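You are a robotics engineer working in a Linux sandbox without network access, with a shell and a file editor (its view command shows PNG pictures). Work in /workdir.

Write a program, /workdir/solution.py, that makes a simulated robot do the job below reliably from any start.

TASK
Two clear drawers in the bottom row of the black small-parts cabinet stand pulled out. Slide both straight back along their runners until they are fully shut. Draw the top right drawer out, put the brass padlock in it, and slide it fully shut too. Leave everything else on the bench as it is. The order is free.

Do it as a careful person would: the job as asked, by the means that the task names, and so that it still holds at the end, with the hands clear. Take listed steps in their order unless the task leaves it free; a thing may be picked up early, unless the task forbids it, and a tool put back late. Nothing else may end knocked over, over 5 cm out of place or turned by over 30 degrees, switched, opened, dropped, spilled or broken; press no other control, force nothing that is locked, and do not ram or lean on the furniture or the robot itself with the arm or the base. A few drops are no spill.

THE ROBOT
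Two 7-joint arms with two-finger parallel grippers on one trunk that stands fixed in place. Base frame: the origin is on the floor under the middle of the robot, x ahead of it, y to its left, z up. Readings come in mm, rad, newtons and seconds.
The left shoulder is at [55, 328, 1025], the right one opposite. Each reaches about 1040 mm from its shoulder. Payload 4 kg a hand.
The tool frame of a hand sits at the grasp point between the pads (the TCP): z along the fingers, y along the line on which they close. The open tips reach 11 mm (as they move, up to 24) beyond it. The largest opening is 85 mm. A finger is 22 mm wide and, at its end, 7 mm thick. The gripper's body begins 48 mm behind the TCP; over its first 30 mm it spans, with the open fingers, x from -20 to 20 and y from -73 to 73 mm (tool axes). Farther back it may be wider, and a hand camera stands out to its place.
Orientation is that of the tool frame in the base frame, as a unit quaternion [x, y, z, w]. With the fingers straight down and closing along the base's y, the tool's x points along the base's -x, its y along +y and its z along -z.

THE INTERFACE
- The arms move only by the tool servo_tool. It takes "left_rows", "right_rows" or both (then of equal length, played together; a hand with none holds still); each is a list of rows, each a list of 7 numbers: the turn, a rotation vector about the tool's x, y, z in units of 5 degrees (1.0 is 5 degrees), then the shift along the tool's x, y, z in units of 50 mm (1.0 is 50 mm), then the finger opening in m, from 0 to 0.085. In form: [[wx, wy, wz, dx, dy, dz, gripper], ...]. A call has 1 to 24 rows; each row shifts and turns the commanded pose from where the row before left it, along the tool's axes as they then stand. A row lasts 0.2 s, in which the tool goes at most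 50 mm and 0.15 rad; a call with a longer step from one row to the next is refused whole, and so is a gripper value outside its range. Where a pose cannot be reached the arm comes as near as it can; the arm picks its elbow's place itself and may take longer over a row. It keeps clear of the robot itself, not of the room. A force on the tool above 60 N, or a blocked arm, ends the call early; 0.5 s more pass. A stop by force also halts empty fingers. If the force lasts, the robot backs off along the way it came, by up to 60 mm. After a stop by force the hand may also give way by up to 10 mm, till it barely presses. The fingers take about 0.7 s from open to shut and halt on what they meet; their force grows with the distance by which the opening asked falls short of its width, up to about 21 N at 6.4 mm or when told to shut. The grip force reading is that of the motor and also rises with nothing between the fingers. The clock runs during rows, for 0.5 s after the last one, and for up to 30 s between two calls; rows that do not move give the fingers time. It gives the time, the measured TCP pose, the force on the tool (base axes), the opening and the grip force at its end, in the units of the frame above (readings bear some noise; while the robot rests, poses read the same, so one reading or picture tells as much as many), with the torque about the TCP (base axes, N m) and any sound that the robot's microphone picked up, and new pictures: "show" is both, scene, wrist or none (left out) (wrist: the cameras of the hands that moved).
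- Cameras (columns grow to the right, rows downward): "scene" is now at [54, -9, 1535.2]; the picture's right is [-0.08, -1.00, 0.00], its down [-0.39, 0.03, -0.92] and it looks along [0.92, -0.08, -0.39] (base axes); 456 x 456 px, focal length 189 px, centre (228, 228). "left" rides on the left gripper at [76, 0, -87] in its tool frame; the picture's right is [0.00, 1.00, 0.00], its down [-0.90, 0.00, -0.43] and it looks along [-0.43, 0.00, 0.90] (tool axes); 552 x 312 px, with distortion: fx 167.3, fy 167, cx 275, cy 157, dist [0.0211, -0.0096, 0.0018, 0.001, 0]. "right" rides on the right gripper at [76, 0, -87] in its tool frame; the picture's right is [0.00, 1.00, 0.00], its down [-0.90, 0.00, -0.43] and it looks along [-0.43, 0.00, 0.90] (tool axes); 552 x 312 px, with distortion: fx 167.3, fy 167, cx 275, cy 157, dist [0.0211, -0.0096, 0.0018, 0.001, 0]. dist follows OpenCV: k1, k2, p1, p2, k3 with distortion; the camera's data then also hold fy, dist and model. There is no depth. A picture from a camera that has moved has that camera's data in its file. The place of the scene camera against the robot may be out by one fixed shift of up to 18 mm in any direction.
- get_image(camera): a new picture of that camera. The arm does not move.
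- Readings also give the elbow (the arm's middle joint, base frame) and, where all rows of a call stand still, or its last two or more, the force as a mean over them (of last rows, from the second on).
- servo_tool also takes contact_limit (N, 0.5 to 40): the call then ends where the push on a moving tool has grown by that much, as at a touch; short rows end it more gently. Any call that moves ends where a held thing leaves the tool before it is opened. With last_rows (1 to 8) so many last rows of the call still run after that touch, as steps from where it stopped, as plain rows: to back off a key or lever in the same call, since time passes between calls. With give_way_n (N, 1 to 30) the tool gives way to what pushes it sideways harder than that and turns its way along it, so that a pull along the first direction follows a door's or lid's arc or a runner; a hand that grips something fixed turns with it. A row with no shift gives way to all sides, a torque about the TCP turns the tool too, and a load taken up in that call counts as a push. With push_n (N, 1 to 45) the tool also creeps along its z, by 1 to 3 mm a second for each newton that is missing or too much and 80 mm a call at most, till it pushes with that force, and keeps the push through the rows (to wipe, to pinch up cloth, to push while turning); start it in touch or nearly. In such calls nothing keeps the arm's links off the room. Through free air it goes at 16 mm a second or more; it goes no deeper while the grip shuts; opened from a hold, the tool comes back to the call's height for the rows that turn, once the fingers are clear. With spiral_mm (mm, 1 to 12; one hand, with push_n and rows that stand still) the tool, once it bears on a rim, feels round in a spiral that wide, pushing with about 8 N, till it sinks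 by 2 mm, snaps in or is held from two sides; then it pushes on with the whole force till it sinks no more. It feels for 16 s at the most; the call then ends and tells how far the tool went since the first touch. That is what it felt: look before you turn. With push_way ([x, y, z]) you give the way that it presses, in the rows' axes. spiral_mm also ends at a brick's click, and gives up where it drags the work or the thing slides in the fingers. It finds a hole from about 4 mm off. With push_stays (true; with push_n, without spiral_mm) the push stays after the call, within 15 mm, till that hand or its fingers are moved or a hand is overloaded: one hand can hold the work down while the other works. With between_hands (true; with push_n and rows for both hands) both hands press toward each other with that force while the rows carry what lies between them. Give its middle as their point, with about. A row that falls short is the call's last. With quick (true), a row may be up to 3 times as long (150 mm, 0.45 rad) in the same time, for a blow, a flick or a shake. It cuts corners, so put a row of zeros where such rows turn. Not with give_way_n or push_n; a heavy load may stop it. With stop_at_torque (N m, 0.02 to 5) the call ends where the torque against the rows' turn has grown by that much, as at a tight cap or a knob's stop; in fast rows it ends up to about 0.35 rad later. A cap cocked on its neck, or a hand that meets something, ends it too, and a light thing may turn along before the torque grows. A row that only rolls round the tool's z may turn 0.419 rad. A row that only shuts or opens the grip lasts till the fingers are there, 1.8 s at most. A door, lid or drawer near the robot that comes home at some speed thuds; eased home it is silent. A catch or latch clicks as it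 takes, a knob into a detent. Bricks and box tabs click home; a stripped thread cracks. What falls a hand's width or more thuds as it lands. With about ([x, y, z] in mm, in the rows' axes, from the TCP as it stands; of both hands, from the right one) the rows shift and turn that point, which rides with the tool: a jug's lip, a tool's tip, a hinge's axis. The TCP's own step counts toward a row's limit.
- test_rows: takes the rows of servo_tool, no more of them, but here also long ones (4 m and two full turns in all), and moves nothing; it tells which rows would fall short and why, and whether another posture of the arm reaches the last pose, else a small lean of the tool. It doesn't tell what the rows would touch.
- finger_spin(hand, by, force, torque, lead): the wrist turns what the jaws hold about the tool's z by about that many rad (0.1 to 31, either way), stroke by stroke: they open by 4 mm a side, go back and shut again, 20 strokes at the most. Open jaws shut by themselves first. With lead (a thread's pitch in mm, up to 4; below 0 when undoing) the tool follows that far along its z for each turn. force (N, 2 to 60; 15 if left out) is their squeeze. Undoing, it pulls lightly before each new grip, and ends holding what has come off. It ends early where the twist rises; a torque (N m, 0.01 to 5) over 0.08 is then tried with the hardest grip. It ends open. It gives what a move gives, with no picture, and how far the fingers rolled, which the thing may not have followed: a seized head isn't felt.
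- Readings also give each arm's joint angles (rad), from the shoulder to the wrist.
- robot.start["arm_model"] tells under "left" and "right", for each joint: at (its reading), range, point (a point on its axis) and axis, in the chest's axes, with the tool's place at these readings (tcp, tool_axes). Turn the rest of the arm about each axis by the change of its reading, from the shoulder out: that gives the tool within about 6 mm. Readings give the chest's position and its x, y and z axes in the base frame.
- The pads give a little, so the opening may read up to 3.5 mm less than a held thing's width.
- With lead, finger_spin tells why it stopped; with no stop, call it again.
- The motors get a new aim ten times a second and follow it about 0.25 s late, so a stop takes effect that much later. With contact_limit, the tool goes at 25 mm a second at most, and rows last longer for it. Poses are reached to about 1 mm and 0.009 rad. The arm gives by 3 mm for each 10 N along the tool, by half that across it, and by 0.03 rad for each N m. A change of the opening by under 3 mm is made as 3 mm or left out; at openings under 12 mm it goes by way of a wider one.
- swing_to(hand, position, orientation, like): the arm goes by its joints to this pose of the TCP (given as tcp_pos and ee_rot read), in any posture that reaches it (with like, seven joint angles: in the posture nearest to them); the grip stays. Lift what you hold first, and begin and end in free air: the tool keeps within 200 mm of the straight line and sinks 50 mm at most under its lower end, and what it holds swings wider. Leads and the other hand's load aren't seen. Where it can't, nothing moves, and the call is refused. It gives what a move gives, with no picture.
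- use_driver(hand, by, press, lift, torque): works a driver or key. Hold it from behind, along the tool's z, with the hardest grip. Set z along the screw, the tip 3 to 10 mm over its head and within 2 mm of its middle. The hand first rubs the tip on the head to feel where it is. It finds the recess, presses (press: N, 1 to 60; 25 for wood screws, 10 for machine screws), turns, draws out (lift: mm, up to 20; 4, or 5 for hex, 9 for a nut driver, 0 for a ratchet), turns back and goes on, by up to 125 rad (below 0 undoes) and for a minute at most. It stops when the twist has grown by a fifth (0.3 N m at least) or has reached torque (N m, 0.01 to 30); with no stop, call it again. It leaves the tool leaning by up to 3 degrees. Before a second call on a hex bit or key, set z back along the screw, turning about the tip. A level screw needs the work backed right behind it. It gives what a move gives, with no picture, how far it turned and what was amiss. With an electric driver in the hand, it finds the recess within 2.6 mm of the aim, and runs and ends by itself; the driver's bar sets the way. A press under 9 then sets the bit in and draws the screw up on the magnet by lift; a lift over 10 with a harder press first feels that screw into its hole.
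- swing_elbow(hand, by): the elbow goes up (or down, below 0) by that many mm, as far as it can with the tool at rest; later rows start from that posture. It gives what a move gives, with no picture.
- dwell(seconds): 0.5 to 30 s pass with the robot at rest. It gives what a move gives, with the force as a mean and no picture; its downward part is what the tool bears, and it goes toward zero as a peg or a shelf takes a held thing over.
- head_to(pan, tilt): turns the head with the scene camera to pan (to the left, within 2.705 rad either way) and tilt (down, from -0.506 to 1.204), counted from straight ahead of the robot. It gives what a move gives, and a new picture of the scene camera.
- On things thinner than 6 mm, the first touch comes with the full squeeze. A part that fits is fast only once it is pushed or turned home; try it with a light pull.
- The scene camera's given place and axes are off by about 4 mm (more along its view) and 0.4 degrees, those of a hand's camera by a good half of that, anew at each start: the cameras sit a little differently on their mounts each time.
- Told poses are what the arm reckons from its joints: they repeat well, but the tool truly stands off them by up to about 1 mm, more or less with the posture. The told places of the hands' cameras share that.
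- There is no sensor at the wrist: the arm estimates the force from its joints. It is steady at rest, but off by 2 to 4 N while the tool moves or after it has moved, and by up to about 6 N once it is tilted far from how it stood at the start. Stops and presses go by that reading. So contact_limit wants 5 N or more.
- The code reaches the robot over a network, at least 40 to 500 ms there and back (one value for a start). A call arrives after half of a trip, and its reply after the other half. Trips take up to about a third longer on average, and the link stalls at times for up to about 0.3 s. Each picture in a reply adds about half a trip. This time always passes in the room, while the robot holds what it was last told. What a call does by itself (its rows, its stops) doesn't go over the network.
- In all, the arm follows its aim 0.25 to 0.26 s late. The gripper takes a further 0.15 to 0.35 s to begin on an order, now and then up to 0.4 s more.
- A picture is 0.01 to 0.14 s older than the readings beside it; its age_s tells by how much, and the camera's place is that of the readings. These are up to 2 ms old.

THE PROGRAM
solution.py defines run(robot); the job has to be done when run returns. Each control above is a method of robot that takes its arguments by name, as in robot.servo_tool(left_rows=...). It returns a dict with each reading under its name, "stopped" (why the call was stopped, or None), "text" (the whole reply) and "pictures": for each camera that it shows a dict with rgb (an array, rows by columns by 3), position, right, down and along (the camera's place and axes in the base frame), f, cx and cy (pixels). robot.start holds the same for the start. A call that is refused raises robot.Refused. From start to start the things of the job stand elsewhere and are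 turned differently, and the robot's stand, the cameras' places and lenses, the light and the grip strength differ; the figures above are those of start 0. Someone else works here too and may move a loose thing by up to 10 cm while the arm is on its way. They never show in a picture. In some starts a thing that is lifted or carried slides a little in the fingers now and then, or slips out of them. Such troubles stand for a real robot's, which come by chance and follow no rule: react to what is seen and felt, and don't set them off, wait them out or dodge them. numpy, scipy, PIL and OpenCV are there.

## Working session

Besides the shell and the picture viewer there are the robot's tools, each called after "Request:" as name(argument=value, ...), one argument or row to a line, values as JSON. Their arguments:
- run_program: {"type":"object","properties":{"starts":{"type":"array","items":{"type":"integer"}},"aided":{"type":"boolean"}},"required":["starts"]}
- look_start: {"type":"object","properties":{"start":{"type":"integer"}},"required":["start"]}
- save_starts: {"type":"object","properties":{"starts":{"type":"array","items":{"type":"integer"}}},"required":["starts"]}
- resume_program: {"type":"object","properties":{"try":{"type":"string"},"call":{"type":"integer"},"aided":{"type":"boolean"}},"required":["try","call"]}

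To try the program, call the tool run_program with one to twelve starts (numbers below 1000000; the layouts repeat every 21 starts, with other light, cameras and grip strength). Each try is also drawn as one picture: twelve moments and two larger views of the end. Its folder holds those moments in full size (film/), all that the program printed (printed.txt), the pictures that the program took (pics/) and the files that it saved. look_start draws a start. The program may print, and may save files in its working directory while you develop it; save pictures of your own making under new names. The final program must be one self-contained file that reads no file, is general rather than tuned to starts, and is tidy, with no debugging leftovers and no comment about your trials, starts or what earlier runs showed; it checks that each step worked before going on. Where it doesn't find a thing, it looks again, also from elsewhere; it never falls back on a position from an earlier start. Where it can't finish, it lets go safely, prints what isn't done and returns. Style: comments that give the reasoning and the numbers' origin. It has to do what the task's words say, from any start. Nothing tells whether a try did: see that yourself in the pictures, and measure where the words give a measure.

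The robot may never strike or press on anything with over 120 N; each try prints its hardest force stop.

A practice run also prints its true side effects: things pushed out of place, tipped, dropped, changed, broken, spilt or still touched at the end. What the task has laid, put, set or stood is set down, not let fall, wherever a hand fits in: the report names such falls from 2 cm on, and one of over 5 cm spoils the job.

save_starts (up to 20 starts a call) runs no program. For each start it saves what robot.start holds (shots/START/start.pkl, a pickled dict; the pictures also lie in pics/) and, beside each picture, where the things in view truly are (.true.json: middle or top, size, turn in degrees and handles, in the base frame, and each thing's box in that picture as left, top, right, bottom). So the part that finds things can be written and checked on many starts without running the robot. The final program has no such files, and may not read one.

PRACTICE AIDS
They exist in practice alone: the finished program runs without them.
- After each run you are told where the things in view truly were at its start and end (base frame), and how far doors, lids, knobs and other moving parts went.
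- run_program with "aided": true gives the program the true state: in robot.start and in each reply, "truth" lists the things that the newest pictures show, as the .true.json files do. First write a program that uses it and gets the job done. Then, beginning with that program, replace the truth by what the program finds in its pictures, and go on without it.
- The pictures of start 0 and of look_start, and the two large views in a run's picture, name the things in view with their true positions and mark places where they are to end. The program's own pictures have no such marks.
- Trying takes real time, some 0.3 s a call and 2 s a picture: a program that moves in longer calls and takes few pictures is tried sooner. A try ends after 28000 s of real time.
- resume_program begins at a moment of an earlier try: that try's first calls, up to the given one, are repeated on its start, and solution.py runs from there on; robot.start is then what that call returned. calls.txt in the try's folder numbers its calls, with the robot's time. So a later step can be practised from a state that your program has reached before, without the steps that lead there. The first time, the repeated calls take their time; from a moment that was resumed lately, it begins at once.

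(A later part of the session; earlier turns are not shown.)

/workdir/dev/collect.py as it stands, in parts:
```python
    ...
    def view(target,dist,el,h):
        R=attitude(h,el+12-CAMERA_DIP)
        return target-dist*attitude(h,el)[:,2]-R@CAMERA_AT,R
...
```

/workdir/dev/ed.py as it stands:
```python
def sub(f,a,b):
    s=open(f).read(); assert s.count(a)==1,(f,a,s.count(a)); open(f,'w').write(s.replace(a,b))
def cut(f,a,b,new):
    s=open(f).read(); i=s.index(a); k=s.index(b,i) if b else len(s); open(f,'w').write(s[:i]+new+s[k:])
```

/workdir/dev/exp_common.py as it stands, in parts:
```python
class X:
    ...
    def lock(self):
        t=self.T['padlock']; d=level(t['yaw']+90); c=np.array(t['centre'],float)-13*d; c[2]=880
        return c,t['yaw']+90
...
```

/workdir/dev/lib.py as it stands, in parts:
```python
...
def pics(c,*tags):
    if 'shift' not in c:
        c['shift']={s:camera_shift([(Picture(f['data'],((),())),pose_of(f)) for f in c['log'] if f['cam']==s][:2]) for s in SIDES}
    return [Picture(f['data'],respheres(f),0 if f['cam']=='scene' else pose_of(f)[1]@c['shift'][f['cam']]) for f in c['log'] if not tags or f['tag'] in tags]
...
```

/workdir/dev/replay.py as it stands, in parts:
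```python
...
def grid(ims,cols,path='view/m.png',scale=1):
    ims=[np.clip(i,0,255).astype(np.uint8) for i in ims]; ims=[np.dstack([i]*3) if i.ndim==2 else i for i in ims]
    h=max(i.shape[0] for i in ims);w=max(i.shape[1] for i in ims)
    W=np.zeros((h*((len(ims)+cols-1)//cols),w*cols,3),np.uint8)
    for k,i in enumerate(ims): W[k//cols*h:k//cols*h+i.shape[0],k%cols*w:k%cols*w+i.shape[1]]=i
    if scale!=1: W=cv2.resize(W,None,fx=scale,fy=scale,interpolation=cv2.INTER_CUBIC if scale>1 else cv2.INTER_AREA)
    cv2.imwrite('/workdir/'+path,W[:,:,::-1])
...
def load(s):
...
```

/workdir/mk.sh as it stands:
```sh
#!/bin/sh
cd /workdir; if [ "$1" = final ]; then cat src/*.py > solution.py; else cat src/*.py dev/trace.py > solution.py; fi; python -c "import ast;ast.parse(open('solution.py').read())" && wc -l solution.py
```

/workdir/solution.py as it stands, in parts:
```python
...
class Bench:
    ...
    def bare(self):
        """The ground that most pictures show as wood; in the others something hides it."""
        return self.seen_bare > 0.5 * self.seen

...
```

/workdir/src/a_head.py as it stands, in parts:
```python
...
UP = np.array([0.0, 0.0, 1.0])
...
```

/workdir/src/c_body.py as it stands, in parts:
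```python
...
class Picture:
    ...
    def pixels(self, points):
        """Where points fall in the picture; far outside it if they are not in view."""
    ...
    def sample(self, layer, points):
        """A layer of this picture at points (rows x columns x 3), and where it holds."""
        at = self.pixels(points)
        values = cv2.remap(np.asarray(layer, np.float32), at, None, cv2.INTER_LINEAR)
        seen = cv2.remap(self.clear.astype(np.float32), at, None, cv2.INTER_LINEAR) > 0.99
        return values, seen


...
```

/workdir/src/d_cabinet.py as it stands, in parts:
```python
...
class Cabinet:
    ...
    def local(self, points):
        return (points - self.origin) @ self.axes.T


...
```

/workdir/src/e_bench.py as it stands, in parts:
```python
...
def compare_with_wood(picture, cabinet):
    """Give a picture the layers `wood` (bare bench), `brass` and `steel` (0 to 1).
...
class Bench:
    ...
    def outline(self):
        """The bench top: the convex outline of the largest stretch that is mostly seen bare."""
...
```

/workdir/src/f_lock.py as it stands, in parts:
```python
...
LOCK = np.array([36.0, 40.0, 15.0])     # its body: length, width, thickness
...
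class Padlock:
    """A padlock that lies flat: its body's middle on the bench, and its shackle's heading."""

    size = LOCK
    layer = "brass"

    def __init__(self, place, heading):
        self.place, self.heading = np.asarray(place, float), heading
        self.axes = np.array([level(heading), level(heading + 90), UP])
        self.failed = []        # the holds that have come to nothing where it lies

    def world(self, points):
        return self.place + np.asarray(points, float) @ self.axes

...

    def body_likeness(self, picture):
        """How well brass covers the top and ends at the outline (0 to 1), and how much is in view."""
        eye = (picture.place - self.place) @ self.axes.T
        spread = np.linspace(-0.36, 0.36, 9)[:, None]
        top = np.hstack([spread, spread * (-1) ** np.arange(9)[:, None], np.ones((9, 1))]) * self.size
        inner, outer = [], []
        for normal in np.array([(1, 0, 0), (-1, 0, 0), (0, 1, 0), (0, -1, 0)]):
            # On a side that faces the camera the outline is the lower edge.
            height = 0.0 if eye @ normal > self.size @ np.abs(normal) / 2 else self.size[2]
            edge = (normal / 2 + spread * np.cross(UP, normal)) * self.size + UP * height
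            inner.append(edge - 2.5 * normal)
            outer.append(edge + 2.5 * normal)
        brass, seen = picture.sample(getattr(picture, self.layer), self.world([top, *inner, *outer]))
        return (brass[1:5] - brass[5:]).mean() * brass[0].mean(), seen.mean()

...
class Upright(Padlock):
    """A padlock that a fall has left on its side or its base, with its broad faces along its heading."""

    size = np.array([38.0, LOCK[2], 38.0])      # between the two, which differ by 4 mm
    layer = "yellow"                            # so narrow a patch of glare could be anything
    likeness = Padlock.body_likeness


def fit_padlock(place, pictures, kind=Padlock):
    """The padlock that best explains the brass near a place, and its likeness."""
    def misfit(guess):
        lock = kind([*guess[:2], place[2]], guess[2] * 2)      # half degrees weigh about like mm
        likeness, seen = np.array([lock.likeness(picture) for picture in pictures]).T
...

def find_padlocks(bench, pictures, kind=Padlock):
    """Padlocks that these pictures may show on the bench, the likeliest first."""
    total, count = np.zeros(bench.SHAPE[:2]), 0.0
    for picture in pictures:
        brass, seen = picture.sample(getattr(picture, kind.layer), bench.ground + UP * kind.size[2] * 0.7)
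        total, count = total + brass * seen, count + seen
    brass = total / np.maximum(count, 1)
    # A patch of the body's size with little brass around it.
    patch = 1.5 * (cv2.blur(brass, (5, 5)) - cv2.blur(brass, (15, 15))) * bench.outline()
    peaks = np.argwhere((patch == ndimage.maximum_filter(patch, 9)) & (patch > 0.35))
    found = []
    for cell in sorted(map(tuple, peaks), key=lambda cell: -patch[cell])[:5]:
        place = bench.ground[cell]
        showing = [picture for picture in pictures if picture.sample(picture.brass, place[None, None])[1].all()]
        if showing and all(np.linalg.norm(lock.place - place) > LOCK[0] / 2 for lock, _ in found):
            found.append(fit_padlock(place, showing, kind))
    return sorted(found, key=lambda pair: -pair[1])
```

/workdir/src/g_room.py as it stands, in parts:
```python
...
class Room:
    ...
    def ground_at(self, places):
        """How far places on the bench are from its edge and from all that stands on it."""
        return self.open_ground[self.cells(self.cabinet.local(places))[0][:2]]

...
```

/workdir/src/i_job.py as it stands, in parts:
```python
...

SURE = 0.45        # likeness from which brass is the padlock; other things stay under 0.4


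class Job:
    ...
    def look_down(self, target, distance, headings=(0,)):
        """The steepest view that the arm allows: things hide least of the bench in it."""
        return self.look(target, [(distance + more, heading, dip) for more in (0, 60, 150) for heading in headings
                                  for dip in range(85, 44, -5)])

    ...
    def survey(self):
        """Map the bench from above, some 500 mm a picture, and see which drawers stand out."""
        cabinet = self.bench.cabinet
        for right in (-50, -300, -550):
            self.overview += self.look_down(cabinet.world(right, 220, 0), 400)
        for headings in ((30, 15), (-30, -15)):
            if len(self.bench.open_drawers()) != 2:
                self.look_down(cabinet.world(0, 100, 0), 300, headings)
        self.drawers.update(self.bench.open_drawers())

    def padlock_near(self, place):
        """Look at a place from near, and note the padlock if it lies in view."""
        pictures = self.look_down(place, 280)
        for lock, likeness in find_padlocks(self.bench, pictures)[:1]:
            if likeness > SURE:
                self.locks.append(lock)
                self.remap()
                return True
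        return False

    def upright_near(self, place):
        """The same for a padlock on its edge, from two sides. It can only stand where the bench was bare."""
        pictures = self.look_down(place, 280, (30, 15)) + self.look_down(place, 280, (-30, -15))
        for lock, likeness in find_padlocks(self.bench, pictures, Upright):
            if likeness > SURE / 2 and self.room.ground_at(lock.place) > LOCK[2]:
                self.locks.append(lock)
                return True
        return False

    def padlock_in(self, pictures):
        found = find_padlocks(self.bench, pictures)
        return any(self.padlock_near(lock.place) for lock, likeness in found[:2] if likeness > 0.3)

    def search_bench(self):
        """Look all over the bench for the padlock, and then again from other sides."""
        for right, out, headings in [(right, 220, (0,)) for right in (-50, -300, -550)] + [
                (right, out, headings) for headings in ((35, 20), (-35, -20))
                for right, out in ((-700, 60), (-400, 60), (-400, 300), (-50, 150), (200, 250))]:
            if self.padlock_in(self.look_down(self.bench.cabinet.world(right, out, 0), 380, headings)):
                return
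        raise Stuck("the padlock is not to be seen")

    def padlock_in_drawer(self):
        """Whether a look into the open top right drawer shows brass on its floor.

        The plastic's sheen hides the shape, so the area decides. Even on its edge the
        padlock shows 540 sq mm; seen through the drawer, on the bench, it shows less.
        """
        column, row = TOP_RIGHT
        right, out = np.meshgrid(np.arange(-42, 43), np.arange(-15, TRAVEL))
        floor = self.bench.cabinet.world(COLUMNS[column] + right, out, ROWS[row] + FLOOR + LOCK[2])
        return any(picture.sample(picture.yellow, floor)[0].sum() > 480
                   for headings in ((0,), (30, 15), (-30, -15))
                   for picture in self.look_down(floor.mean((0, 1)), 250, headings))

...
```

Request:
run_program(
  starts=[114,117,115,124],
)

```text
start 114: the program ran to its end; ended at 468 s after 147 calls; force stops 0; side effects: none; picture: runs/022_start114/film.png
truly, at the start (base frame, mm): bottom left fixings cabinet drawer middle [830.0, -101.0, 909.0], slid to 100.0 (shut 0.0, open 125.0); bottom second fixings cabinet drawer middle [761.0, -169.0, 909.0], slid to 100.0 (shut 0.0, open 125.0); top right fixings cabinet drawer middle [695.0, -377.0, 1128.0], slid to 0.0 (shut 0.0, open 125.0); padlock middle [947.0, 306.0, 887.0], turned 115.0 degrees; top right fixings cabinet drawer inside top [696.0, -378.0, 1111.0], turned -135.0 degrees; second right fixings cabinet drawer middle [695.0, -377.0, 1055.0], slid to 0.0 (shut 0.0, open 125.0); torch middle [388.0, -62.0, 902.0], turned -130.0 degrees; third right fixings cabinet drawer middle [695.0, -377.0, 982.0], slid to 0.0 (shut 0.0, open 125.0); top third fixings cabinet drawer middle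 [763.0, -309.0, 1128.0], slid to 0.0 (shut 0.0, open 125.0); bottom right fixings cabinet drawer middle [695.0, -377.0, 909.0], slid to 0.0 (shut 0.0, open 125.0); second third fixings cabinet drawer middle [763.0, -309.0, 1055.0], slid to 0.0 (shut 0.0, open 125.0); safety goggles middle [559.0, -34.0, 917.0], turned -115.0 degrees; third third fixings cabinet drawer middle [763.0, -309.0, 982.0], slid to 0.0 (shut 0.0, open 125.0); folding rule middle [801.0, -278.0, 1197.0], turned -137.0 degrees; bottom third fixings cabinet drawer middle [763.0, -309.0, 909.0], slid to 0.0 (shut 0.0, open 125.0)
truly, at the end (base frame, mm): bottom left fixings cabinet drawer middle [900.0, -171.0, 909.0], slid to -0.0 (shut 0.0, open 125.0); bottom second fixings cabinet drawer middle [832.0, -240.0, 909.0], slid to -0.0 (shut 0.0, open 125.0); top right fixings cabinet drawer middle [695.0, -377.0, 1128.0], slid to -0.0 (shut 0.0, open 125.0); padlock middle [672.0, 201.0, 911.0], turned 180.0 degrees; top right fixings cabinet drawer inside top [696.0, -378.0, 1111.0], turned -135.0 degrees
truly, parts that move: bottom left fixings cabinet drawer slides from 0 (shut) to 125 (open) mm: 100 at the start, -0 to 100 on the way, -0 at the end; bottom second fixings cabinet drawer slides from 0 (shut) to 125 (open) mm: 100 at the start, -0 to 100 on the way, -0 at the end; top right fixings cabinet drawer slides from 0 (shut) to 125 (open) mm: 0 at the start, 0 to 124.8 on the way, -0 at the end; second right fixings cabinet drawer slides from 0 (shut) to 125 (open) mm: 0 at the start, 0 to 0 on the way, 0 at the end; third right fixings cabinet drawer slides from 0 (shut) to 125 (open) mm: 0 at the start, 0 to 0 on the way, 0 at the end; top third fixings cabinet drawer slides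 from 0 (shut) to 125 (open) mm: 0 at the start, 0 to 0 on the way, 0 at the end; bottom right fixings cabinet drawer slides from 0 (shut) to 125 (open) mm: 0 at the start, 0 to 0 on the way, 0 at the end; second third fixings cabinet drawer slides from 0 (shut) to 125 (open) mm: 0 at the start, 0 to 0 on the way, 0 at the end
Not done - putting the padlock in the top right drawer: the padlock is not to be seen

start 117: the program ran to its end; ended at 634 s after 184 calls; force stops 0; side effects: none; picture: runs/022_start117/film.png
truly, at the start (base frame, mm): bottom left fixings cabinet drawer middle [658.0, 516.0, 909.0], slid to 100.0 (shut 0.0, open 125.0); bottom second fixings cabinet drawer middle [658.0, 419.0, 909.0], slid to 100.0 (shut 0.0, open 125.0); top right fixings cabinet drawer middle [758.0, 225.0, 1128.0], slid to 0.0 (shut 0.0, open 125.0); padlock middle [451.0, 920.0, 887.0], turned 114.0 degrees; pencil middle [348.0, 804.0, 884.0], turned -75.0 degrees; mug middle [468.0, 664.0, 927.0], turned -60.0 degrees; seventeen millimetre socket middle [348.0, 930.0, 902.0], turned 60.0 degrees; safety goggles middle [419.0, 371.0, 917.0], turned -70.0 degrees; thirteen millimetre socket middle [348.0, 970.0, 902.0], turned 30.0 degrees
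truly, at the end (base frame, mm): bottom left fixings cabinet drawer middle [758.0, 516.0, 909.0], slid to -0.0 (shut 0.0, open 125.0); bottom second fixings cabinet drawer middle [758.0, 419.0, 909.0], slid to -0.0 (shut 0.0, open 125.0); top right fixings cabinet drawer middle [758.0, 225.0, 1128.0], slid to -0.0 (shut 0.0, open 125.0); padlock middle [326.0, 652.0, 911.0], turned 30.0 degrees; top right fixings cabinet drawer inside top [760.0, 225.0, 1111.0], turned -90.0 degrees
truly, parts that move: bottom left fixings cabinet drawer slides from 0 (shut) to 125 (open) mm: 100 at the start, -0 to 100 on the way, -0 at the end; bottom second fixings cabinet drawer slides from 0 (shut) to 125 (open) mm: 100 at the start, -0 to 100 on the way, -0 at the end; top right fixings cabinet drawer slides from 0 (shut) to 125 (open) mm: 0 at the start, 0 to 124.8 on the way, -0 at the end; top third fixings cabinet drawer slides from 0 (shut) to 125 (open) mm: 0 at the start, 0 to 0 on the way, 0 at the end; top second fixings cabinet drawer slides from 0 (shut) to 125 (open) mm: 0 at the start, 0 to 0 on the way, 0 at the end; second third fixings cabinet drawer slides from 0 (shut) to 125 (open) mm: 0 at the start, 0 to 0 on the way, 0 at the end; second second fixings cabinet drawer slides from 0 (shut) to 125 (open) mm: 0 at the start, 0 to 0 on the way, 0 at the end; third third fixings cabinet drawer slides from 0 (shut) to 125 (open) mm: 0 at the start, 0 to 0 on the way, 0 at the end
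Not done - putting the padlock in the top right drawer: the padlock is not to be seen

start 115: the program ran to its end; ended at 707 s after 220 calls; force stops 0; side effects: none; picture: runs/022_start115/film.png
truly, at the start (base frame, mm): bottom left fixings cabinet drawer middle [971.0, -101.0, 909.0], slid to 100.0 (shut 0.0, open 125.0); bottom second fixings cabinet drawer middle [903.0, -169.0, 909.0], slid to 100.0 (shut 0.0, open 125.0); top right fixings cabinet drawer middle [836.0, -377.0, 1128.0], slid to 0.0 (shut 0.0, open 125.0); padlock middle [944.0, 279.0, 887.0], turned 178.0 degrees; torch middle [529.0, -62.0, 902.0], turned -130.0 degrees
truly, at the end (base frame, mm): bottom left fixings cabinet drawer middle [1042.0, -171.0, 909.0], slid to -0.0 (shut 0.0, open 125.0); bottom second fixings cabinet drawer middle [973.0, -240.0, 909.0], slid to -0.0 (shut 0.0, open 125.0); top right fixings cabinet drawer middle [836.0, -377.0, 1128.0], slid to -0.0 (shut 0.0, open 125.0); padlock middle [837.0, -378.0, 1118.0], turned -134.0 degrees; top right fixings cabinet drawer inside top [837.0, -378.0, 1111.0], turned -135.0 degrees
truly, parts that move: bottom left fixings cabinet drawer slides from 0 (shut) to 125 (open) mm: 100 at the start, -0 to 100 on the way, -0 at the end; bottom second fixings cabinet drawer slides from 0 (shut) to 125 (open) mm: 100 at the start, -0 to 100 on the way, -0 at the end; top right fixings cabinet drawer slides from 0 (shut) to 125 (open) mm: 0 at the start, 0 to 124.8 on the way, -0 at the end; second third fixings cabinet drawer slides from 0 (shut) to 125 (open) mm: 0 at the start, 0 to 0 on the way, 0 at the end; top third fixings cabinet drawer slides from 0 (shut) to 125 (open) mm: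 0 at the start, 0 to 0 on the way, 0 at the end; second right fixings cabinet drawer slides from 0 (shut) to 125 (open) mm: 0 at the start, 0 to 0 on the way, 0 at the end; third third fixings cabinet drawer slides from 0 (shut) to 125 (open) mm: 0 at the start, 0 to 0 on the way, 0 at the end; third right fixings cabinet drawer slides from 0 (shut) to 125 (open) mm: 0 at the start, 0 to 0 on the way, 0 at the end

start 124: the program ran to its end; ended at 352 s after 104 calls; force stops 0; side effects: none; picture: runs/022_start124/film.png
truly, at the start (base frame, mm): bottom left fixings cabinet drawer middle [900.0, -30.0, 909.0], slid to 100.0 (shut 0.0, open 125.0); bottom second fixings cabinet drawer middle [832.0, -99.0, 909.0], slid to 100.0 (shut 0.0, open 125.0); top right fixings cabinet drawer middle [765.0, -306.0, 1128.0], slid to 0.0 (shut 0.0, open 125.0); padlock middle [971.0, 322.0, 887.0], turned 143.0 degrees; top right fixings cabinet drawer inside top [767.0, -308.0, 1111.0], turned -135.0 degrees; second right fixings cabinet drawer middle [765.0, -306.0, 1055.0], slid to 0.0 (shut 0.0, open 125.0); torch middle [458.0, 8.0, 902.0], turned -130.0 degrees; third right fixings cabinet drawer middle [765.0, -306.0, 982.0], slid to 0.0 (shut 0.0, open 125.0); safety goggles middle [629.0, 36.0, 917.0], turned -115.0 degrees
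truly, at the end (base frame, mm): bottom left fixings cabinet drawer middle [971.0, -101.0, 909.0], slid to -0.0 (shut 0.0, open 125.0); bottom second fixings cabinet drawer middle [903.0, -169.0, 909.0], slid to -0.0 (shut 0.0, open 125.0); top right fixings cabinet drawer middle [765.0, -306.0, 1128.0], slid to -0.0 (shut 0.0, open 125.0); padlock middle [749.0, -289.0, 1118.0], turned 45.0 degrees; top right fixings cabinet drawer inside top [767.0, -308.0, 1111.0], turned -135.0 degrees
truly, parts that move: bottom left fixings cabinet drawer slides from 0 (shut) to 125 (open) mm: 100 at the start, -0 to 100 on the way, -0 at the end; bottom second fixings cabinet drawer slides from 0 (shut) to 125 (open) mm: 100 at the start, -0 to 100 on the way, -0 at the end; top right fixings cabinet drawer slides from 0 (shut) to 125 (open) mm: 0 at the start, 0 to 124.8 on the way, -0 at the end; second right fixings cabinet drawer slides from 0 (shut) to 125 (open) mm: 0 at the start, 0 to 0 on the way, 0 at the end; third right fixings cabinet drawer slides from 0 (shut) to 125 (open) mm: 0 at the start, 0 to 0 on the way, 0 at the end; second third fixings cabinet drawer slides from 0 (shut) to 125 (open) mm: 0 at the start, 0 to 0 on the way, 0 at the end; top third fixings cabinet drawer slides from 0 (shut) to 125 (open) mm: 0 at the start, 0 to 0 on the way, 0 at the end; third third fixings cabinet drawer slides from 0 (shut) to 125 (open) mm: 0 at the start, 0 to 0 on the way, 0 at the end
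```

```bash
cd /workdir && python dev/brief.py 022; grep -A8 upright_near runs/022_start114/trace.txt | head -30;  grep -A8 upright_near runs/022_start117/trace.txt | head -60
```

```text
022_start114 cab(z874.7,-45.1,0.88) SS see(-531,226,-155:0.78) see(-530,226,-156:0.95) pull pick l(180,p30,o62) gl0.93 !STOOD[-254 359  91]h0turn1800 see(-217,159,-102:0.26) up? see() SEARCH see(-246,353,74:0.47) see.. see(-248,356,86:0.49) see.. shut[3,3] <c>
022_start115 cab(z879.,-44.7,0.88) SS see(-405,319,-93:0.66) see(-405,321,-92:0.74) pull pick l(90,p37,o84) gl0.85 !STOOD[-162 389  92]h0turn900 see(-241,264,162:0.36) up? see(-148,392,177:0.42) TIP([-147 7 391 7],177) see(-132,376,1:0.96) pick l(-90,p37,o84) gl0.88 !STOOD[-134 358  87]h0turn-900 see(-244,262,-94:0.32) up? see(-136,344,177:0.35) TIP([-136 5 343 8],177) see(-122,327,179:0.96) !nostand !plan(89a;17s) pick l(90,p55,o84) gl0.97 rest([-195 370 ],200) !rooms(27,31,hz0) see(-195,371,-162:0.90) pick l(90,p37,o84) gl0.92 !STOOD[-134 357  87]h0turn900 see(241,360,38:0.28) up? see(-118,361,174:0.50) TIP([-118 2 361 3],174) see(-102,345,0:0.97) !plan(102a;18s) pick l(-77,p45,o85) gl0.96 rest([-125 160 ],20) !rooms(15,18,hz6) see(-121,160,32:0.93) !plan(39i;1s) pick r(0,p45,o62) gl0.90 drawer !rooms(13,13,hz27) IN shut[3,3] <c>
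022_start117 cab(z878.8,0.2,0.86) shut[1,0] <c> shut[0,0] ! route l 3 room 33 from [-40.1  73.9 118.3]h-15p42 to [-145.5  183.2  103.6]h0p35 <c> see(-556,220,-154:0.67) see(-555,220,-156:0.99) pull pick l(180,p37,o62) gl0.98 !STOOD[-275 352  90]h-150turn1800 see(-323,230,-80:0.29) up? see() SEARCH see(-285,358,112:0.43) see.. see(-592,-142,69:0.40) see.. see(-297,356,-94:0.43) see(-295,359,-66:0.52) see.. see(-293,358,-85:0.47) pick l(90,p30,o84) gl0.14 MISS see(-334,220,-44:0.32) up? see() SEARCH see(-285,358,112:0.43) see.. see(-296,359,-63:0.49) see.. see(-293,358,-84:0.45) see.. shut[3,3] <c>
022_start124 cab(z879.2,-44.7,0.89) SS see(-457,225,-126:0.74) see(-457,225,-128:0.93) pull !nostand !around(26>16) !plan(67a;19s) pick l(100,p37,o85) gl0.94 rest([-160 370 ],240) !rooms(6,20,hz10) see(-160,369,-128:0.97) !nostand !plan(25i;25s) pick l(180,p95,o62) gl0.91 drawer !rooms(23,20,hz25) IN shut[3,3] <c>
 upright_near [671.5 210.3 874.7] t=228.5
  * find_padlocks []
 -> upright_near False
 search_bench t=243.0
  . grip r 85.00 tip[ 20.3 241.9 261.5]h73p71 w85.0 F[-0.6  1.4  1.6]   t=256.2
  * find_padlocks [[L([-245.6  352.7],74),0.47],[L([-31.5 323.3],140),0.27],[L([ 87.6 376.2],-30),0.22],[L([116.8 377.2],96),0.18],[L([-177.4  -10.4],6),0.14]]
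  * find_padlocks [[L([127.5 294.3],95),0.26],[L([-233.5  174.4],-150),0.23],[L([230.9 364.4],38),0.21],[L([228.7 267.9],-140),0.14],[L([267.3 346.3],-72),0.11]]
  * find_padlocks [[L([232.4 214.3],-42),0.21],[L([-160.5  -14.5],-69),0.20],[L([235.5 160.8],-133),0.15],[L([-194.8  140.7],-2),0.14],[L([-120.   -16.2],57),0.12]]
  * find_padlocks [[L([-192.6  102. ],-2),0.15],[L([-262.6  197.7],34),0.13],[L([-147.8  113.7],19),0.10],[L([-118.8  -15.8],58),0.09],[L([-285.9 -128.4],-75),0.08]]
  * find_padlocks [[L([-523.8  143.2],2),0.11],[L([-539.9  -76.4],45),0.09],[L([-633.1  149.7],177),0.07],[L([-631.    83.1],177),0.06]]
  * find_padlocks [[L([-223.4  165.2],-4),0.24],[L([-530.2  131.7],70),0.18],[L([-647.8   87.1],-138),0.15],[L([-570.9 -122.4],-54),0.14],[L([-645.3  159. ],-140),0.10]]
 upright_near [331.  644.1 878.8] t=208.8
  * find_padlocks []
 -> upright_near False
 search_bench t=224.8
  * find_padlocks [[L([-285.2  358.4],112),0.43],[L([ 74.1 297.8],83),0.24],[L([ 21.4 320.7],-163),0.24],[L([-306.8  189.9],-108),0.23],[L([ 84.2 372.5],13),0.20]]
  * find_padlocks [[L([-332.6  226.3],175),0.32],[L([-292.4  219. ],171),0.29],[L([-261.9  133.4],-176),0.23],[L([-285.6  361.4],-118),0.04]]
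  * find_padlocks [[L([-282.  198.],-21),0.20],[L([-572.5  166.4],116),0.13],[L([268.  -10.2],-67),0.09],[L([-125.6  -17.7],105),0.06],[L([-19.9 331.3],-116),0.05]]
  * find_padlocks [[L([-543.3 -162.1],-9),0.32],[L([-275.   359.8],166),0.20],[L([-569.9  182.4],43),0.18],[L([-688.5  200.4],-77),0.12],[L([-683.6  109.1],-116),0.12]]
  * find_padlocks [[L([-599.4  -97. ],-31),0.21],[L([-543.3 -101.2],-175),0.20],[L([-360.3  -89.6],-17),0.12],[L([-700.4  195.9],-98),0.09],[L([-408.4  -62.3],71),0.08]]
  * find_padlocks [[L([-591.5 -141.8],69),0.40],[L([-535.7 -131.5],105),0.27],[L([-671.2  115. ],-121),0.12],[L([-701.9  183.5],-80),0.12],[L([-566.7  176.7],107),0.10]]
  * find_padlocks [[L([-618.9 -122.3],-12),0.32],[L([-549.1 -120.9],-71),0.27],[L([-346.8 -142.6],63),0.12],[L([-370.  -129.2],-13),0.10],[L([-712.9  197.2],-96),0.10]]
--
 upright_near [293.9 646.9 878.8] t=417.8
  * find_padlocks []
 -> upright_near False
 search_bench t=433.0
  * find_padlocks [[L([-285.   357.8],112),0.43],[L([ 68.9 311.1],-42),0.25],[L([-305.3  189.5],-108),0.24],[L([100.9 378.7],132),0.18],[L([-10.7 319.2],158),0.17]]
  * find_padlocks [[L([-333.7  225.7],175),0.32],[L([-293.7  220.9],166),0.30],[L([-265.9  136.8],28),0.19],[L([-279.   350.9],-104),0.06]]
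  * find_padlocks [[L([-263.   197.8],-157),0.20],[L([-572.1  166.5],116),0.14],[L([262.9 -12.5],77),0.08],[L([-126.1  -17.1],105),0.07]]
  * find_padlocks [[L([-544.6 -157.3],147),0.25],[L([-275.2  360.7],-15),0.19],[L([-562.6  167. ],76),0.16],[L([-688.6  199.4],-80),0.12],[L([-293.7  257.9],22),0.05]]
  * find_padlocks [[L([-590.7 -140.9],-110),0.38],[L([-537.8 -138.8],102),0.31],[L([-585.9  180.4],59),0.10],[L([-664.5  116.5],-122),0.10],[L([-698.1  190.8],-66),0.09]]
  * find_padlocks [[L([-543.2 -106.3],-161),0.33],[L([-604.9 -108. ],-1),0.25],[L([-715.6  210.1],-70),0.13],[L([-341.7 -160.9],-85),0.11],[L([-379.5 -129.2],-21),0.08]]
  * find_padlocks [[L([-662.2 -154.2],174),0.19],[L([-696.1  111.7],-125),0.13],[L([-533.3 -109.2],-171),0.13]]
```

```bash
cd /workdir && cat > /tmp/v.py <<'EOF'
exec(open('dev/replay.py').read())
ims=[]
for s,true in ((114,(672,201,880)),(117,(326,652,880))):
    j=load(s); P=j.pics(); true=np.array(true,float)
    sel=[]
    for k,p in enumerate(P):
        if p.camera=='scene': continue
        uv=p.pixels(true[None,None]+20*UP)[0,0]
        d=np.linalg.norm(p.place-true)
        if 30<uv[0]<520 and 30<uv[1]<280 and d<420 and k>8: sel.append((k,uv,d))
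    print(s,[(k,round(d)) for k,uv,d in sel])
    for k,uv,d in sel[:4]:
        p=P[k]; compare_with_wood(p,j.bench.cabinet)
        u,v=uv.astype(int); c=lambda a: cv2.resize(np.ascontiguousarray(a[v-30:v+30,u-30:u+30]),None,fx=4,fy=4,interpolation=cv2.INTER_CUBIC)
        ims+= [c(p.rgb), c(np.dstack([p.yellow,p.brass,p.clear*0.3])*255)]
grid(ims,4)
EOF
python /tmp/v.py
```

```text
114 [(11, 272), (12, 271), (13, 272), (15, 271), (16, 385), (19, 369), (20, 377), (21, 297), (23, 299), (28, 393), (30, 271), (32, 271), (33, 272)]
117 [(11, 278), (12, 278), (13, 277), (15, 277), (16, 391), (23, 388), (25, 277), (28, 276), (29, 276), (32, 391), (34, 230), (35, 281), (36, 279), (37, 282), (39, 277), (40, 391), (47, 388), (49, 277), (51, 276), (52, 277), (55, 392)]
```

View /workdir/view/m.png

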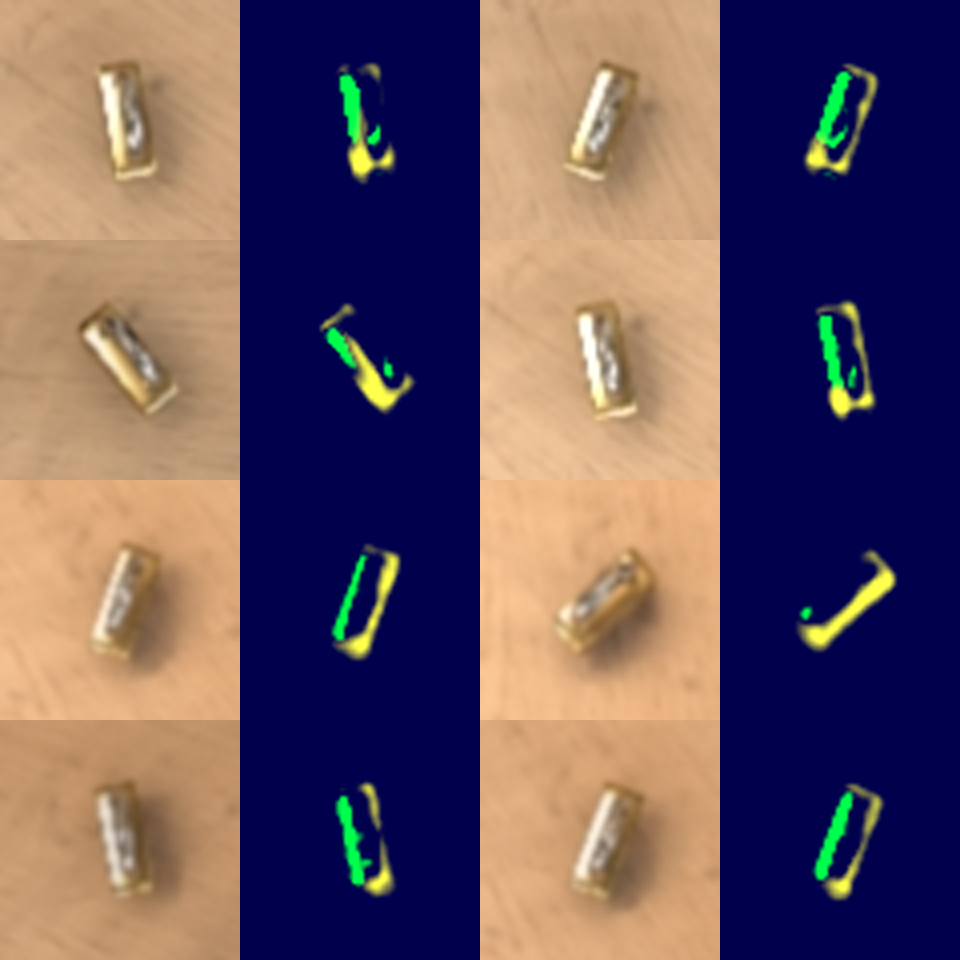

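```bash
cd /workdir/src && cat > /tmp/e1.py <<'EOF'
exec(open('/workdir/dev/ed.py').read())
sub('f_lock.py','''    size = LOCK
    layer = "brass"
''','''    size = LOCK
''')
sub('f_lock.py','''    def body_likeness(self, picture):
        """How well brass covers the top and ends at the outline (0 to 1), and how much is in view."""''','''    @staticmethod
    def layer(picture):
        """The layer of a picture in which the body shows."""
        return picture.brass

    def body_likeness(self, picture):
        """How well that layer covers the top and ends at the outline (0 to 1), and how much is in view."""''')
sub('f_lock.py','''        brass, seen = picture.sample(getattr(picture, self.layer), self.world([top, *inner, *outer]))
        return (brass[1:5] - brass[5:]).mean() * brass[0].mean(), seen.mean()''','''        shows, seen = picture.sample(self.layer(picture), self.world([top, *inner, *outer]))
        return (shows[1:5] - shows[5:]).mean() * shows[0].mean(), seen.mean()''')
sub('f_lock.py','''    layer = "yellow"                            # so narrow a patch of glare could be anything
    likeness = Padlock.body_likeness
''','''    likeness = Padlock.body_likeness

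    @staticmethod
    def layer(picture):
        """From above it is mostly glare and steel, so its outline against the wood has to do."""
        return ~picture.wood
''')
cut('f_lock.py','def find_padlocks(',None,'''def find_padlocks(bench, pictures, where, kind=Padlock):
    """Padlocks that these pictures may show `where` (a mask of the ground), the likeliest first."""
    total, count = np.zeros(bench.SHAPE[:2]), 0.0
    for picture in pictures:
        shows, seen = picture.sample(kind.layer(picture), bench.ground + UP * kind.size[2] * 0.7)
        total, count = total + shows * seen, count + seen
    shows = total / np.maximum(count, 1)
    # A patch of the body's size with little of its kind around it.
    patch = 1.5 * (cv2.blur(shows, (5, 5)) - cv2.blur(shows, (15, 15))) * where
    peaks = np.argwhere((patch == ndimage.maximum_filter(patch, 9)) & (patch > 0.35))
    found = []
    for cell in sorted(map(tuple, peaks), key=lambda cell: -patch[cell])[:5]:
        place = bench.ground[cell]
        showing = [picture for picture in pictures if picture.sample(picture.shade, place[None, None])[1].all()]
        if showing and all(np.linalg.norm(lock.place - place) > LOCK[0] / 2 for lock, _ in found):
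            found.append(fit_padlock(place, showing, kind))
    return sorted(found, key=lambda pair: -pair[1])
''')
sub('i_job.py','find_padlocks(self.bench, pictures)[:1]','find_padlocks(self.bench, pictures, self.bench.outline())[:1]')
sub('i_job.py','found = find_padlocks(self.bench, pictures)','found = find_padlocks(self.bench, pictures, self.bench.outline())')
EOF
python /tmp/e1.py && cd .. && cat > /tmp/v.py <<'EOF'
exec(open('dev/replay.py').read())
f=lambda K,r:[(K.local(l.place)[:2].round(),round(l.heading)%180,round(s,2)) for l,s in r[:3]]
for s,true,groups in ((114,(672,201,880),[(11,),(12,13),(11,12,13),(15,),(16,),(21,),(23,),(19,20)]),(117,(326,652,880),[(11,),(12,13),(11,12,13),(15,),(16,),(23,)])):
    j=load(s); P=j.pics(); K=j.bench.cabinet; print(s,K.local(np.array(true,float)), j.room.ground_at(np.array(true,float)))
    for g in groups:
        for k in g: compare_with_wood(P[k],K)
        print(g,f(K,find_padlocks(j.bench,[P[k] for k in g],j.room.open_ground>10,Upright)))
for s in (115,):
    j=load(s); P=j.pics(); K=j.bench.cabinet
    for k in range(8,len(P)):
        compare_with_wood(P[k],K)
        print(k,f(K,find_padlocks(j.bench,[P[k]],j.room.open_ground>10,Upright)), f(K,find_padlocks(j.bench,[P[k]],j.bench.outline()))[:1])
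EOF
python /tmp/v.py
```

```text
114 [-247.4  352.3    5.3] 95.524865872714
(11,) [(array([-247.,  352.]), 0, np.float64(0.99)), (array([-28.,  27.]), 166, np.float64(0.39)), (array([190., 264.]), 9, np.float64(0.21))]
(12, 13) [(array([-247.,  352.]), 177, np.float64(0.98)), (array([ 27., 199.]), 49, np.float64(0.3)), (array([222.,  72.]), 37, np.float64(0.29))]
(11, 12, 13) [(array([-247.,  352.]), 177, np.float64(0.97)), (array([222.,  72.]), 37, np.float64(0.29)), (array([-41.,  25.]), 85, np.float64(0.28))]
(15,) [(array([-247.,  352.]), 0, np.float64(1.0)), (array([-15.,  27.]), 165, np.float64(0.39)), (array([ 65., 210.]), 17, np.float64(0.32))]
(16,) [(array([-247.,  349.]), 10, np.float64(0.75)), (array([-192.,  -20.]), 135, np.float64(0.5)), (array([ 64., 223.]), 123, np.float64(0.22))]
(21,) [(array([-247.,  345.]), 34, np.float64(0.65)), (array([-573.,  447.]), 154, np.float64(0.25)), (array([-180.,   10.]), 75, np.float64(0.22))]
(23,) [(array([-247.,  344.]), 33, np.float64(0.68)), (array([-524.,  324.]), 65, np.float64(0.4)), (array([ 65., 212.]), 8, np.float64(0.24))]
(19, 20) [(array([-249.,  354.]), 0, np.float64(0.93)), (array([-780.,  175.]), 175, np.float64(0.53)), (array([-73., 288.]), 172, np.float64(0.18))]
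117 [-282.8  356.6    1.2] 87.3212459828649
(11,) [(array([-276.,  352.]), 57, np.float64(0.7)), (array([-175.,    6.]), 143, np.float64(0.26)), (array([-82., 274.]), 32, np.float64(0.25))]
(12, 13) [(array([-277.,  352.]), 47, np.float64(0.65)), (array([-532.,  338.]), 83, np.float64(0.43)), (array([-373.,  127.]), 159, np.float64(0.4))]
(11, 12, 13) [(array([-281.,  357.]), 28, np.float64(0.72)), (array([-532.,  338.]), 83, np.float64(0.43)), (array([-373.,  127.]), 159, np.float64(0.4))]
(15,) [(array([-282.,  357.]), 24, np.float64(0.76)), (array([-81., 276.]), 40, np.float64(0.26)), (array([-195.,   16.]), 150, np.float64(0.22))]
(16,) [(array([-281.,  347.]), 78, np.float64(0.6)), (array([-193.,  -20.]), 0, np.float64(0.5)), (array([ 25., 437.]), 60, np.float64(0.16))]
(23,) [(array([-283.,  355.]), 29, np.float64(0.94)), (array([-66., 376.]), 165, np.float64(0.25)), (array([-50., 213.]), 78, np.float64(0.17))]
8 [(array([-411.,  328.]), 0, np.float64(0.75))] [(array([-405.,  319.]), 87, np.float64(0.85))]
9 [(array([-407.,  320.]), 104, np.float64(0.54))] [(array([-405.,  321.]), 88, np.float64(0.74))]
10 [(array([-404.,  325.]), 144, np.float64(0.51)), (array([-209.,   50.]), 17, np.float64(0.29)), (array([-238.,  201.]), 65, np.float64(0.29))] [(array([-405.,  321.]), 88, np.float64(0.85))]
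11 [(array([-149.,  390.]), 179, np.float64(0.78)), (array([ 65., 377.]), 45, np.float64(0.47)), (array([ 62., 215.]), 1, np.float64(0.35))] [(array([-241.,  264.]), 162, np.float64(0.36))]
12 [(array([-148.,  391.]), 3, np.float64(0.78)), (array([-217.,  218.]), 34, np.float64(0.59)), (array([ 64., 218.]), 177, np.float64(0.37))] [(array([-245.,  264.]), 102, np.float64(0.31))]
13 [(array([-149.,  390.]), 1, np.float64(0.76)), (array([-323.,  260.]), 158, np.float64(0.49)), (array([-532.,  336.]), 35, np.float64(0.47))] [(array([-239.,  280.]), 43, np.float64(0.29))]
14 [(array([-141.,  372.]), 109, np.float64(0.57))] [(array([-132.,  376.]), 1, np.float64(0.96))]
15 [(array([-155.,  368.]), 139, np.float64(0.57)), (array([-357.,  115.]), 177, np.float64(0.33)), (array([ -6., 204.]), 57, np.float64(0.26))] [(array([-131.,  375.]), 1, np.float64(0.88))]
16 [(array([-137.,  344.]), 172, np.float64(0.86)), (array([-304.,  286.]), 76, np.float64(0.41)), (array([ 65., 218.]), 174, np.float64(0.36))] [(array([-244.,  262.]), 86, np.float64(0.32))]
17 [(array([-119.,  355.]), 163, np.float64(0.6)), (array([ 64., 219.]), 174, np.float64(0.34)), (array([101., 443.]), 116, np.float64(0.26))] [(array([-242.,  280.]), 146, np.float64(0.32))]
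18 [(array([-136.,  344.]), 173, np.float64(0.84)), (array([-218.,  221.]), 28, np.float64(0.58)), (array([245., 223.]), 131, np.float64(0.39))] [(array([-241.,  211.]), 161, np.float64(0.25))]
19 [(array([-333.,  287.]), 169, np.float64(0.52)), (array([-111.,  351.]), 27, np.float64(0.49)), (array([142.,  27.]), 76, np.float64(0.38))] [(array([-122.,  327.]), 179, np.float64(0.96))]
20 [(array([-108.,  350.]), 75, np.float64(0.53)), (array([ 71., 220.]), 154, np.float64(0.4)), (array([-349.,  228.]), 102, np.float64(0.31))] [(array([-121.,  327.]), 0, np.float64(0.97))]
21 [(array([-202.,  369.]), 110, np.float64(0.74)), (array([-171.,  380.]), 163, np.float64(0.48)), (array([ 57., 211.]), 20, np.float64(0.33))] [(array([-195.,  371.]), 18, np.float64(0.9))]
22 [(array([-199.,  374.]), 74, np.float64(0.54)), (array([-248.,  391.]), 120, np.float64(0.37)), (array([-461.,  253.]), 10, np.float64(0.18))] [(array([-195.,  370.]), 18, np.float64(0.92))]
23 [(array([-119.,  360.]), 172, np.float64(0.71)), (array([ 63., 216.]), 178, np.float64(0.37)), (array([116.,  46.]), 79, np.float64(0.33))] [(array([241., 360.]), 38, np.float64(0.28))]
24 [(array([-120.,  360.]), 177, np.float64(0.68)), (array([ 67., 223.]), 157, np.float64(0.35)), (array([50., 41.]), 117, np.float64(0.22))] [(array([-242.,  280.]), 147, np.float64(0.33))]
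25 [(array([-119.,  360.]), 176, np.float64(0.7)), (array([-513.,  337.]), 40, np.float64(0.62)), (array([234., 211.]), 49, np.float64(0.38))] [(array([-241.,  283.]), 138, np.float64(0.27))]
26 [(array([-121.,  338.]), 149, np.float64(0.5)), (array([-310.,  290.]), 77, np.float64(0.4)), (array([ 62., 216.]), 178, np.float64(0.35))] [(array([-102.,  345.]), 0, np.float64(0.97))]
27 [(array([-113.,  354.]), 24, np.float64(0.5)), (array([-359.,  121.]), 179, np.float64(0.38)), (array([ 72., 221.]), 149, np.float64(0.34))] [(array([-101.,  344.]), 0, np.float64(0.96))]
28 [(array([-107.,  165.]), 111, np.float64(0.75)), (array([-134.,  152.]), 53, np.float64(0.49)), (array([-305.,  152.]), 123, np.float64(0.35))] [(array([-121.,  160.]), 32, np.float64(0.93))]
29 [(array([-459.,  222.]), 125, np.float64(0.44)), (array([-471.,  308.]), 63, np.float64(0.29))] [(array([-122.,  160.]), 31, np.float64(0.9))]
30 [(array([151., 188.]), 59, np.float64(0.5)), (array([-474.,  277.]), 179, np.float64(0.45)), (array([ 65., 196.]), 128, np.float64(0.42))] [(array([ 52., 307.]), 9, np.float64(0.23))]
```

```bash
cd /workdir/src && cat > /tmp/e1.py <<'EOF'
exec(open('/workdir/dev/ed.py').read())
cut('i_job.py','''    def upright_near(self, place):''','''    def padlock_in(self, pictures):''','''    def upright_near(self, place):
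        """The same for a padlock on its edge: something of its shape stands where the bench was bare."""
        pictures = [picture for headings in THREE_SIDES for picture in self.look_down(place, 280, headings)]
        for lock, likeness in find_padlocks(self.bench, pictures, self.room.open_ground > 10, Upright)[:1]:
            if likeness > SURE + 0.1:      # an outline alone tells less
                self.locks.append(lock)
                return True
        return False

''')
sub('i_job.py','''SURE = 0.45        # likeness from which brass is the padlock; other things stay under 0.4
''','''SURE = 0.45        # likeness from which brass is the padlock; other things stay under 0.4
THREE_SIDES = ((0,), (30, 15), (-30, -15))      # headings of views from ahead and from either side
''')
sub('i_job.py','for headings in ((30, 15), (-30, -15)):','for headings in THREE_SIDES[1:]:')
sub('i_job.py','''        return any(picture.sample(picture.yellow, floor)[0].sum() > 480
                   for headings in ((0,), (30, 15), (-30, -15))
                   for picture in self.look_down(floor.mean((0, 1)), 250, headings))''','''        return any(picture.sample(picture.yellow, floor)[0].sum() > 480 for headings in THREE_SIDES
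                   for picture in self.look_down(floor.mean((0, 1)), 250, headings))''')
cut('i_job.py','''        for right, out, headings in [(right, 220''','''            if self.padlock_in(self.look_down(self.bench''','''        for right, out, headings in [(right, 220, (0,)) for right in (-50, -300, -550)] + [
                (right, out, headings) for headings in THREE_SIDES[1:]
                for right, out in ((-700, 60), (-400, 60), (-400, 300), (-50, 150), (200, 250))]:
''')
EOF
python /tmp/e1.py && cd .. && ./mk.sh && cat dev/stand.py >> solution.py
```

```text
1624 solution.py
```

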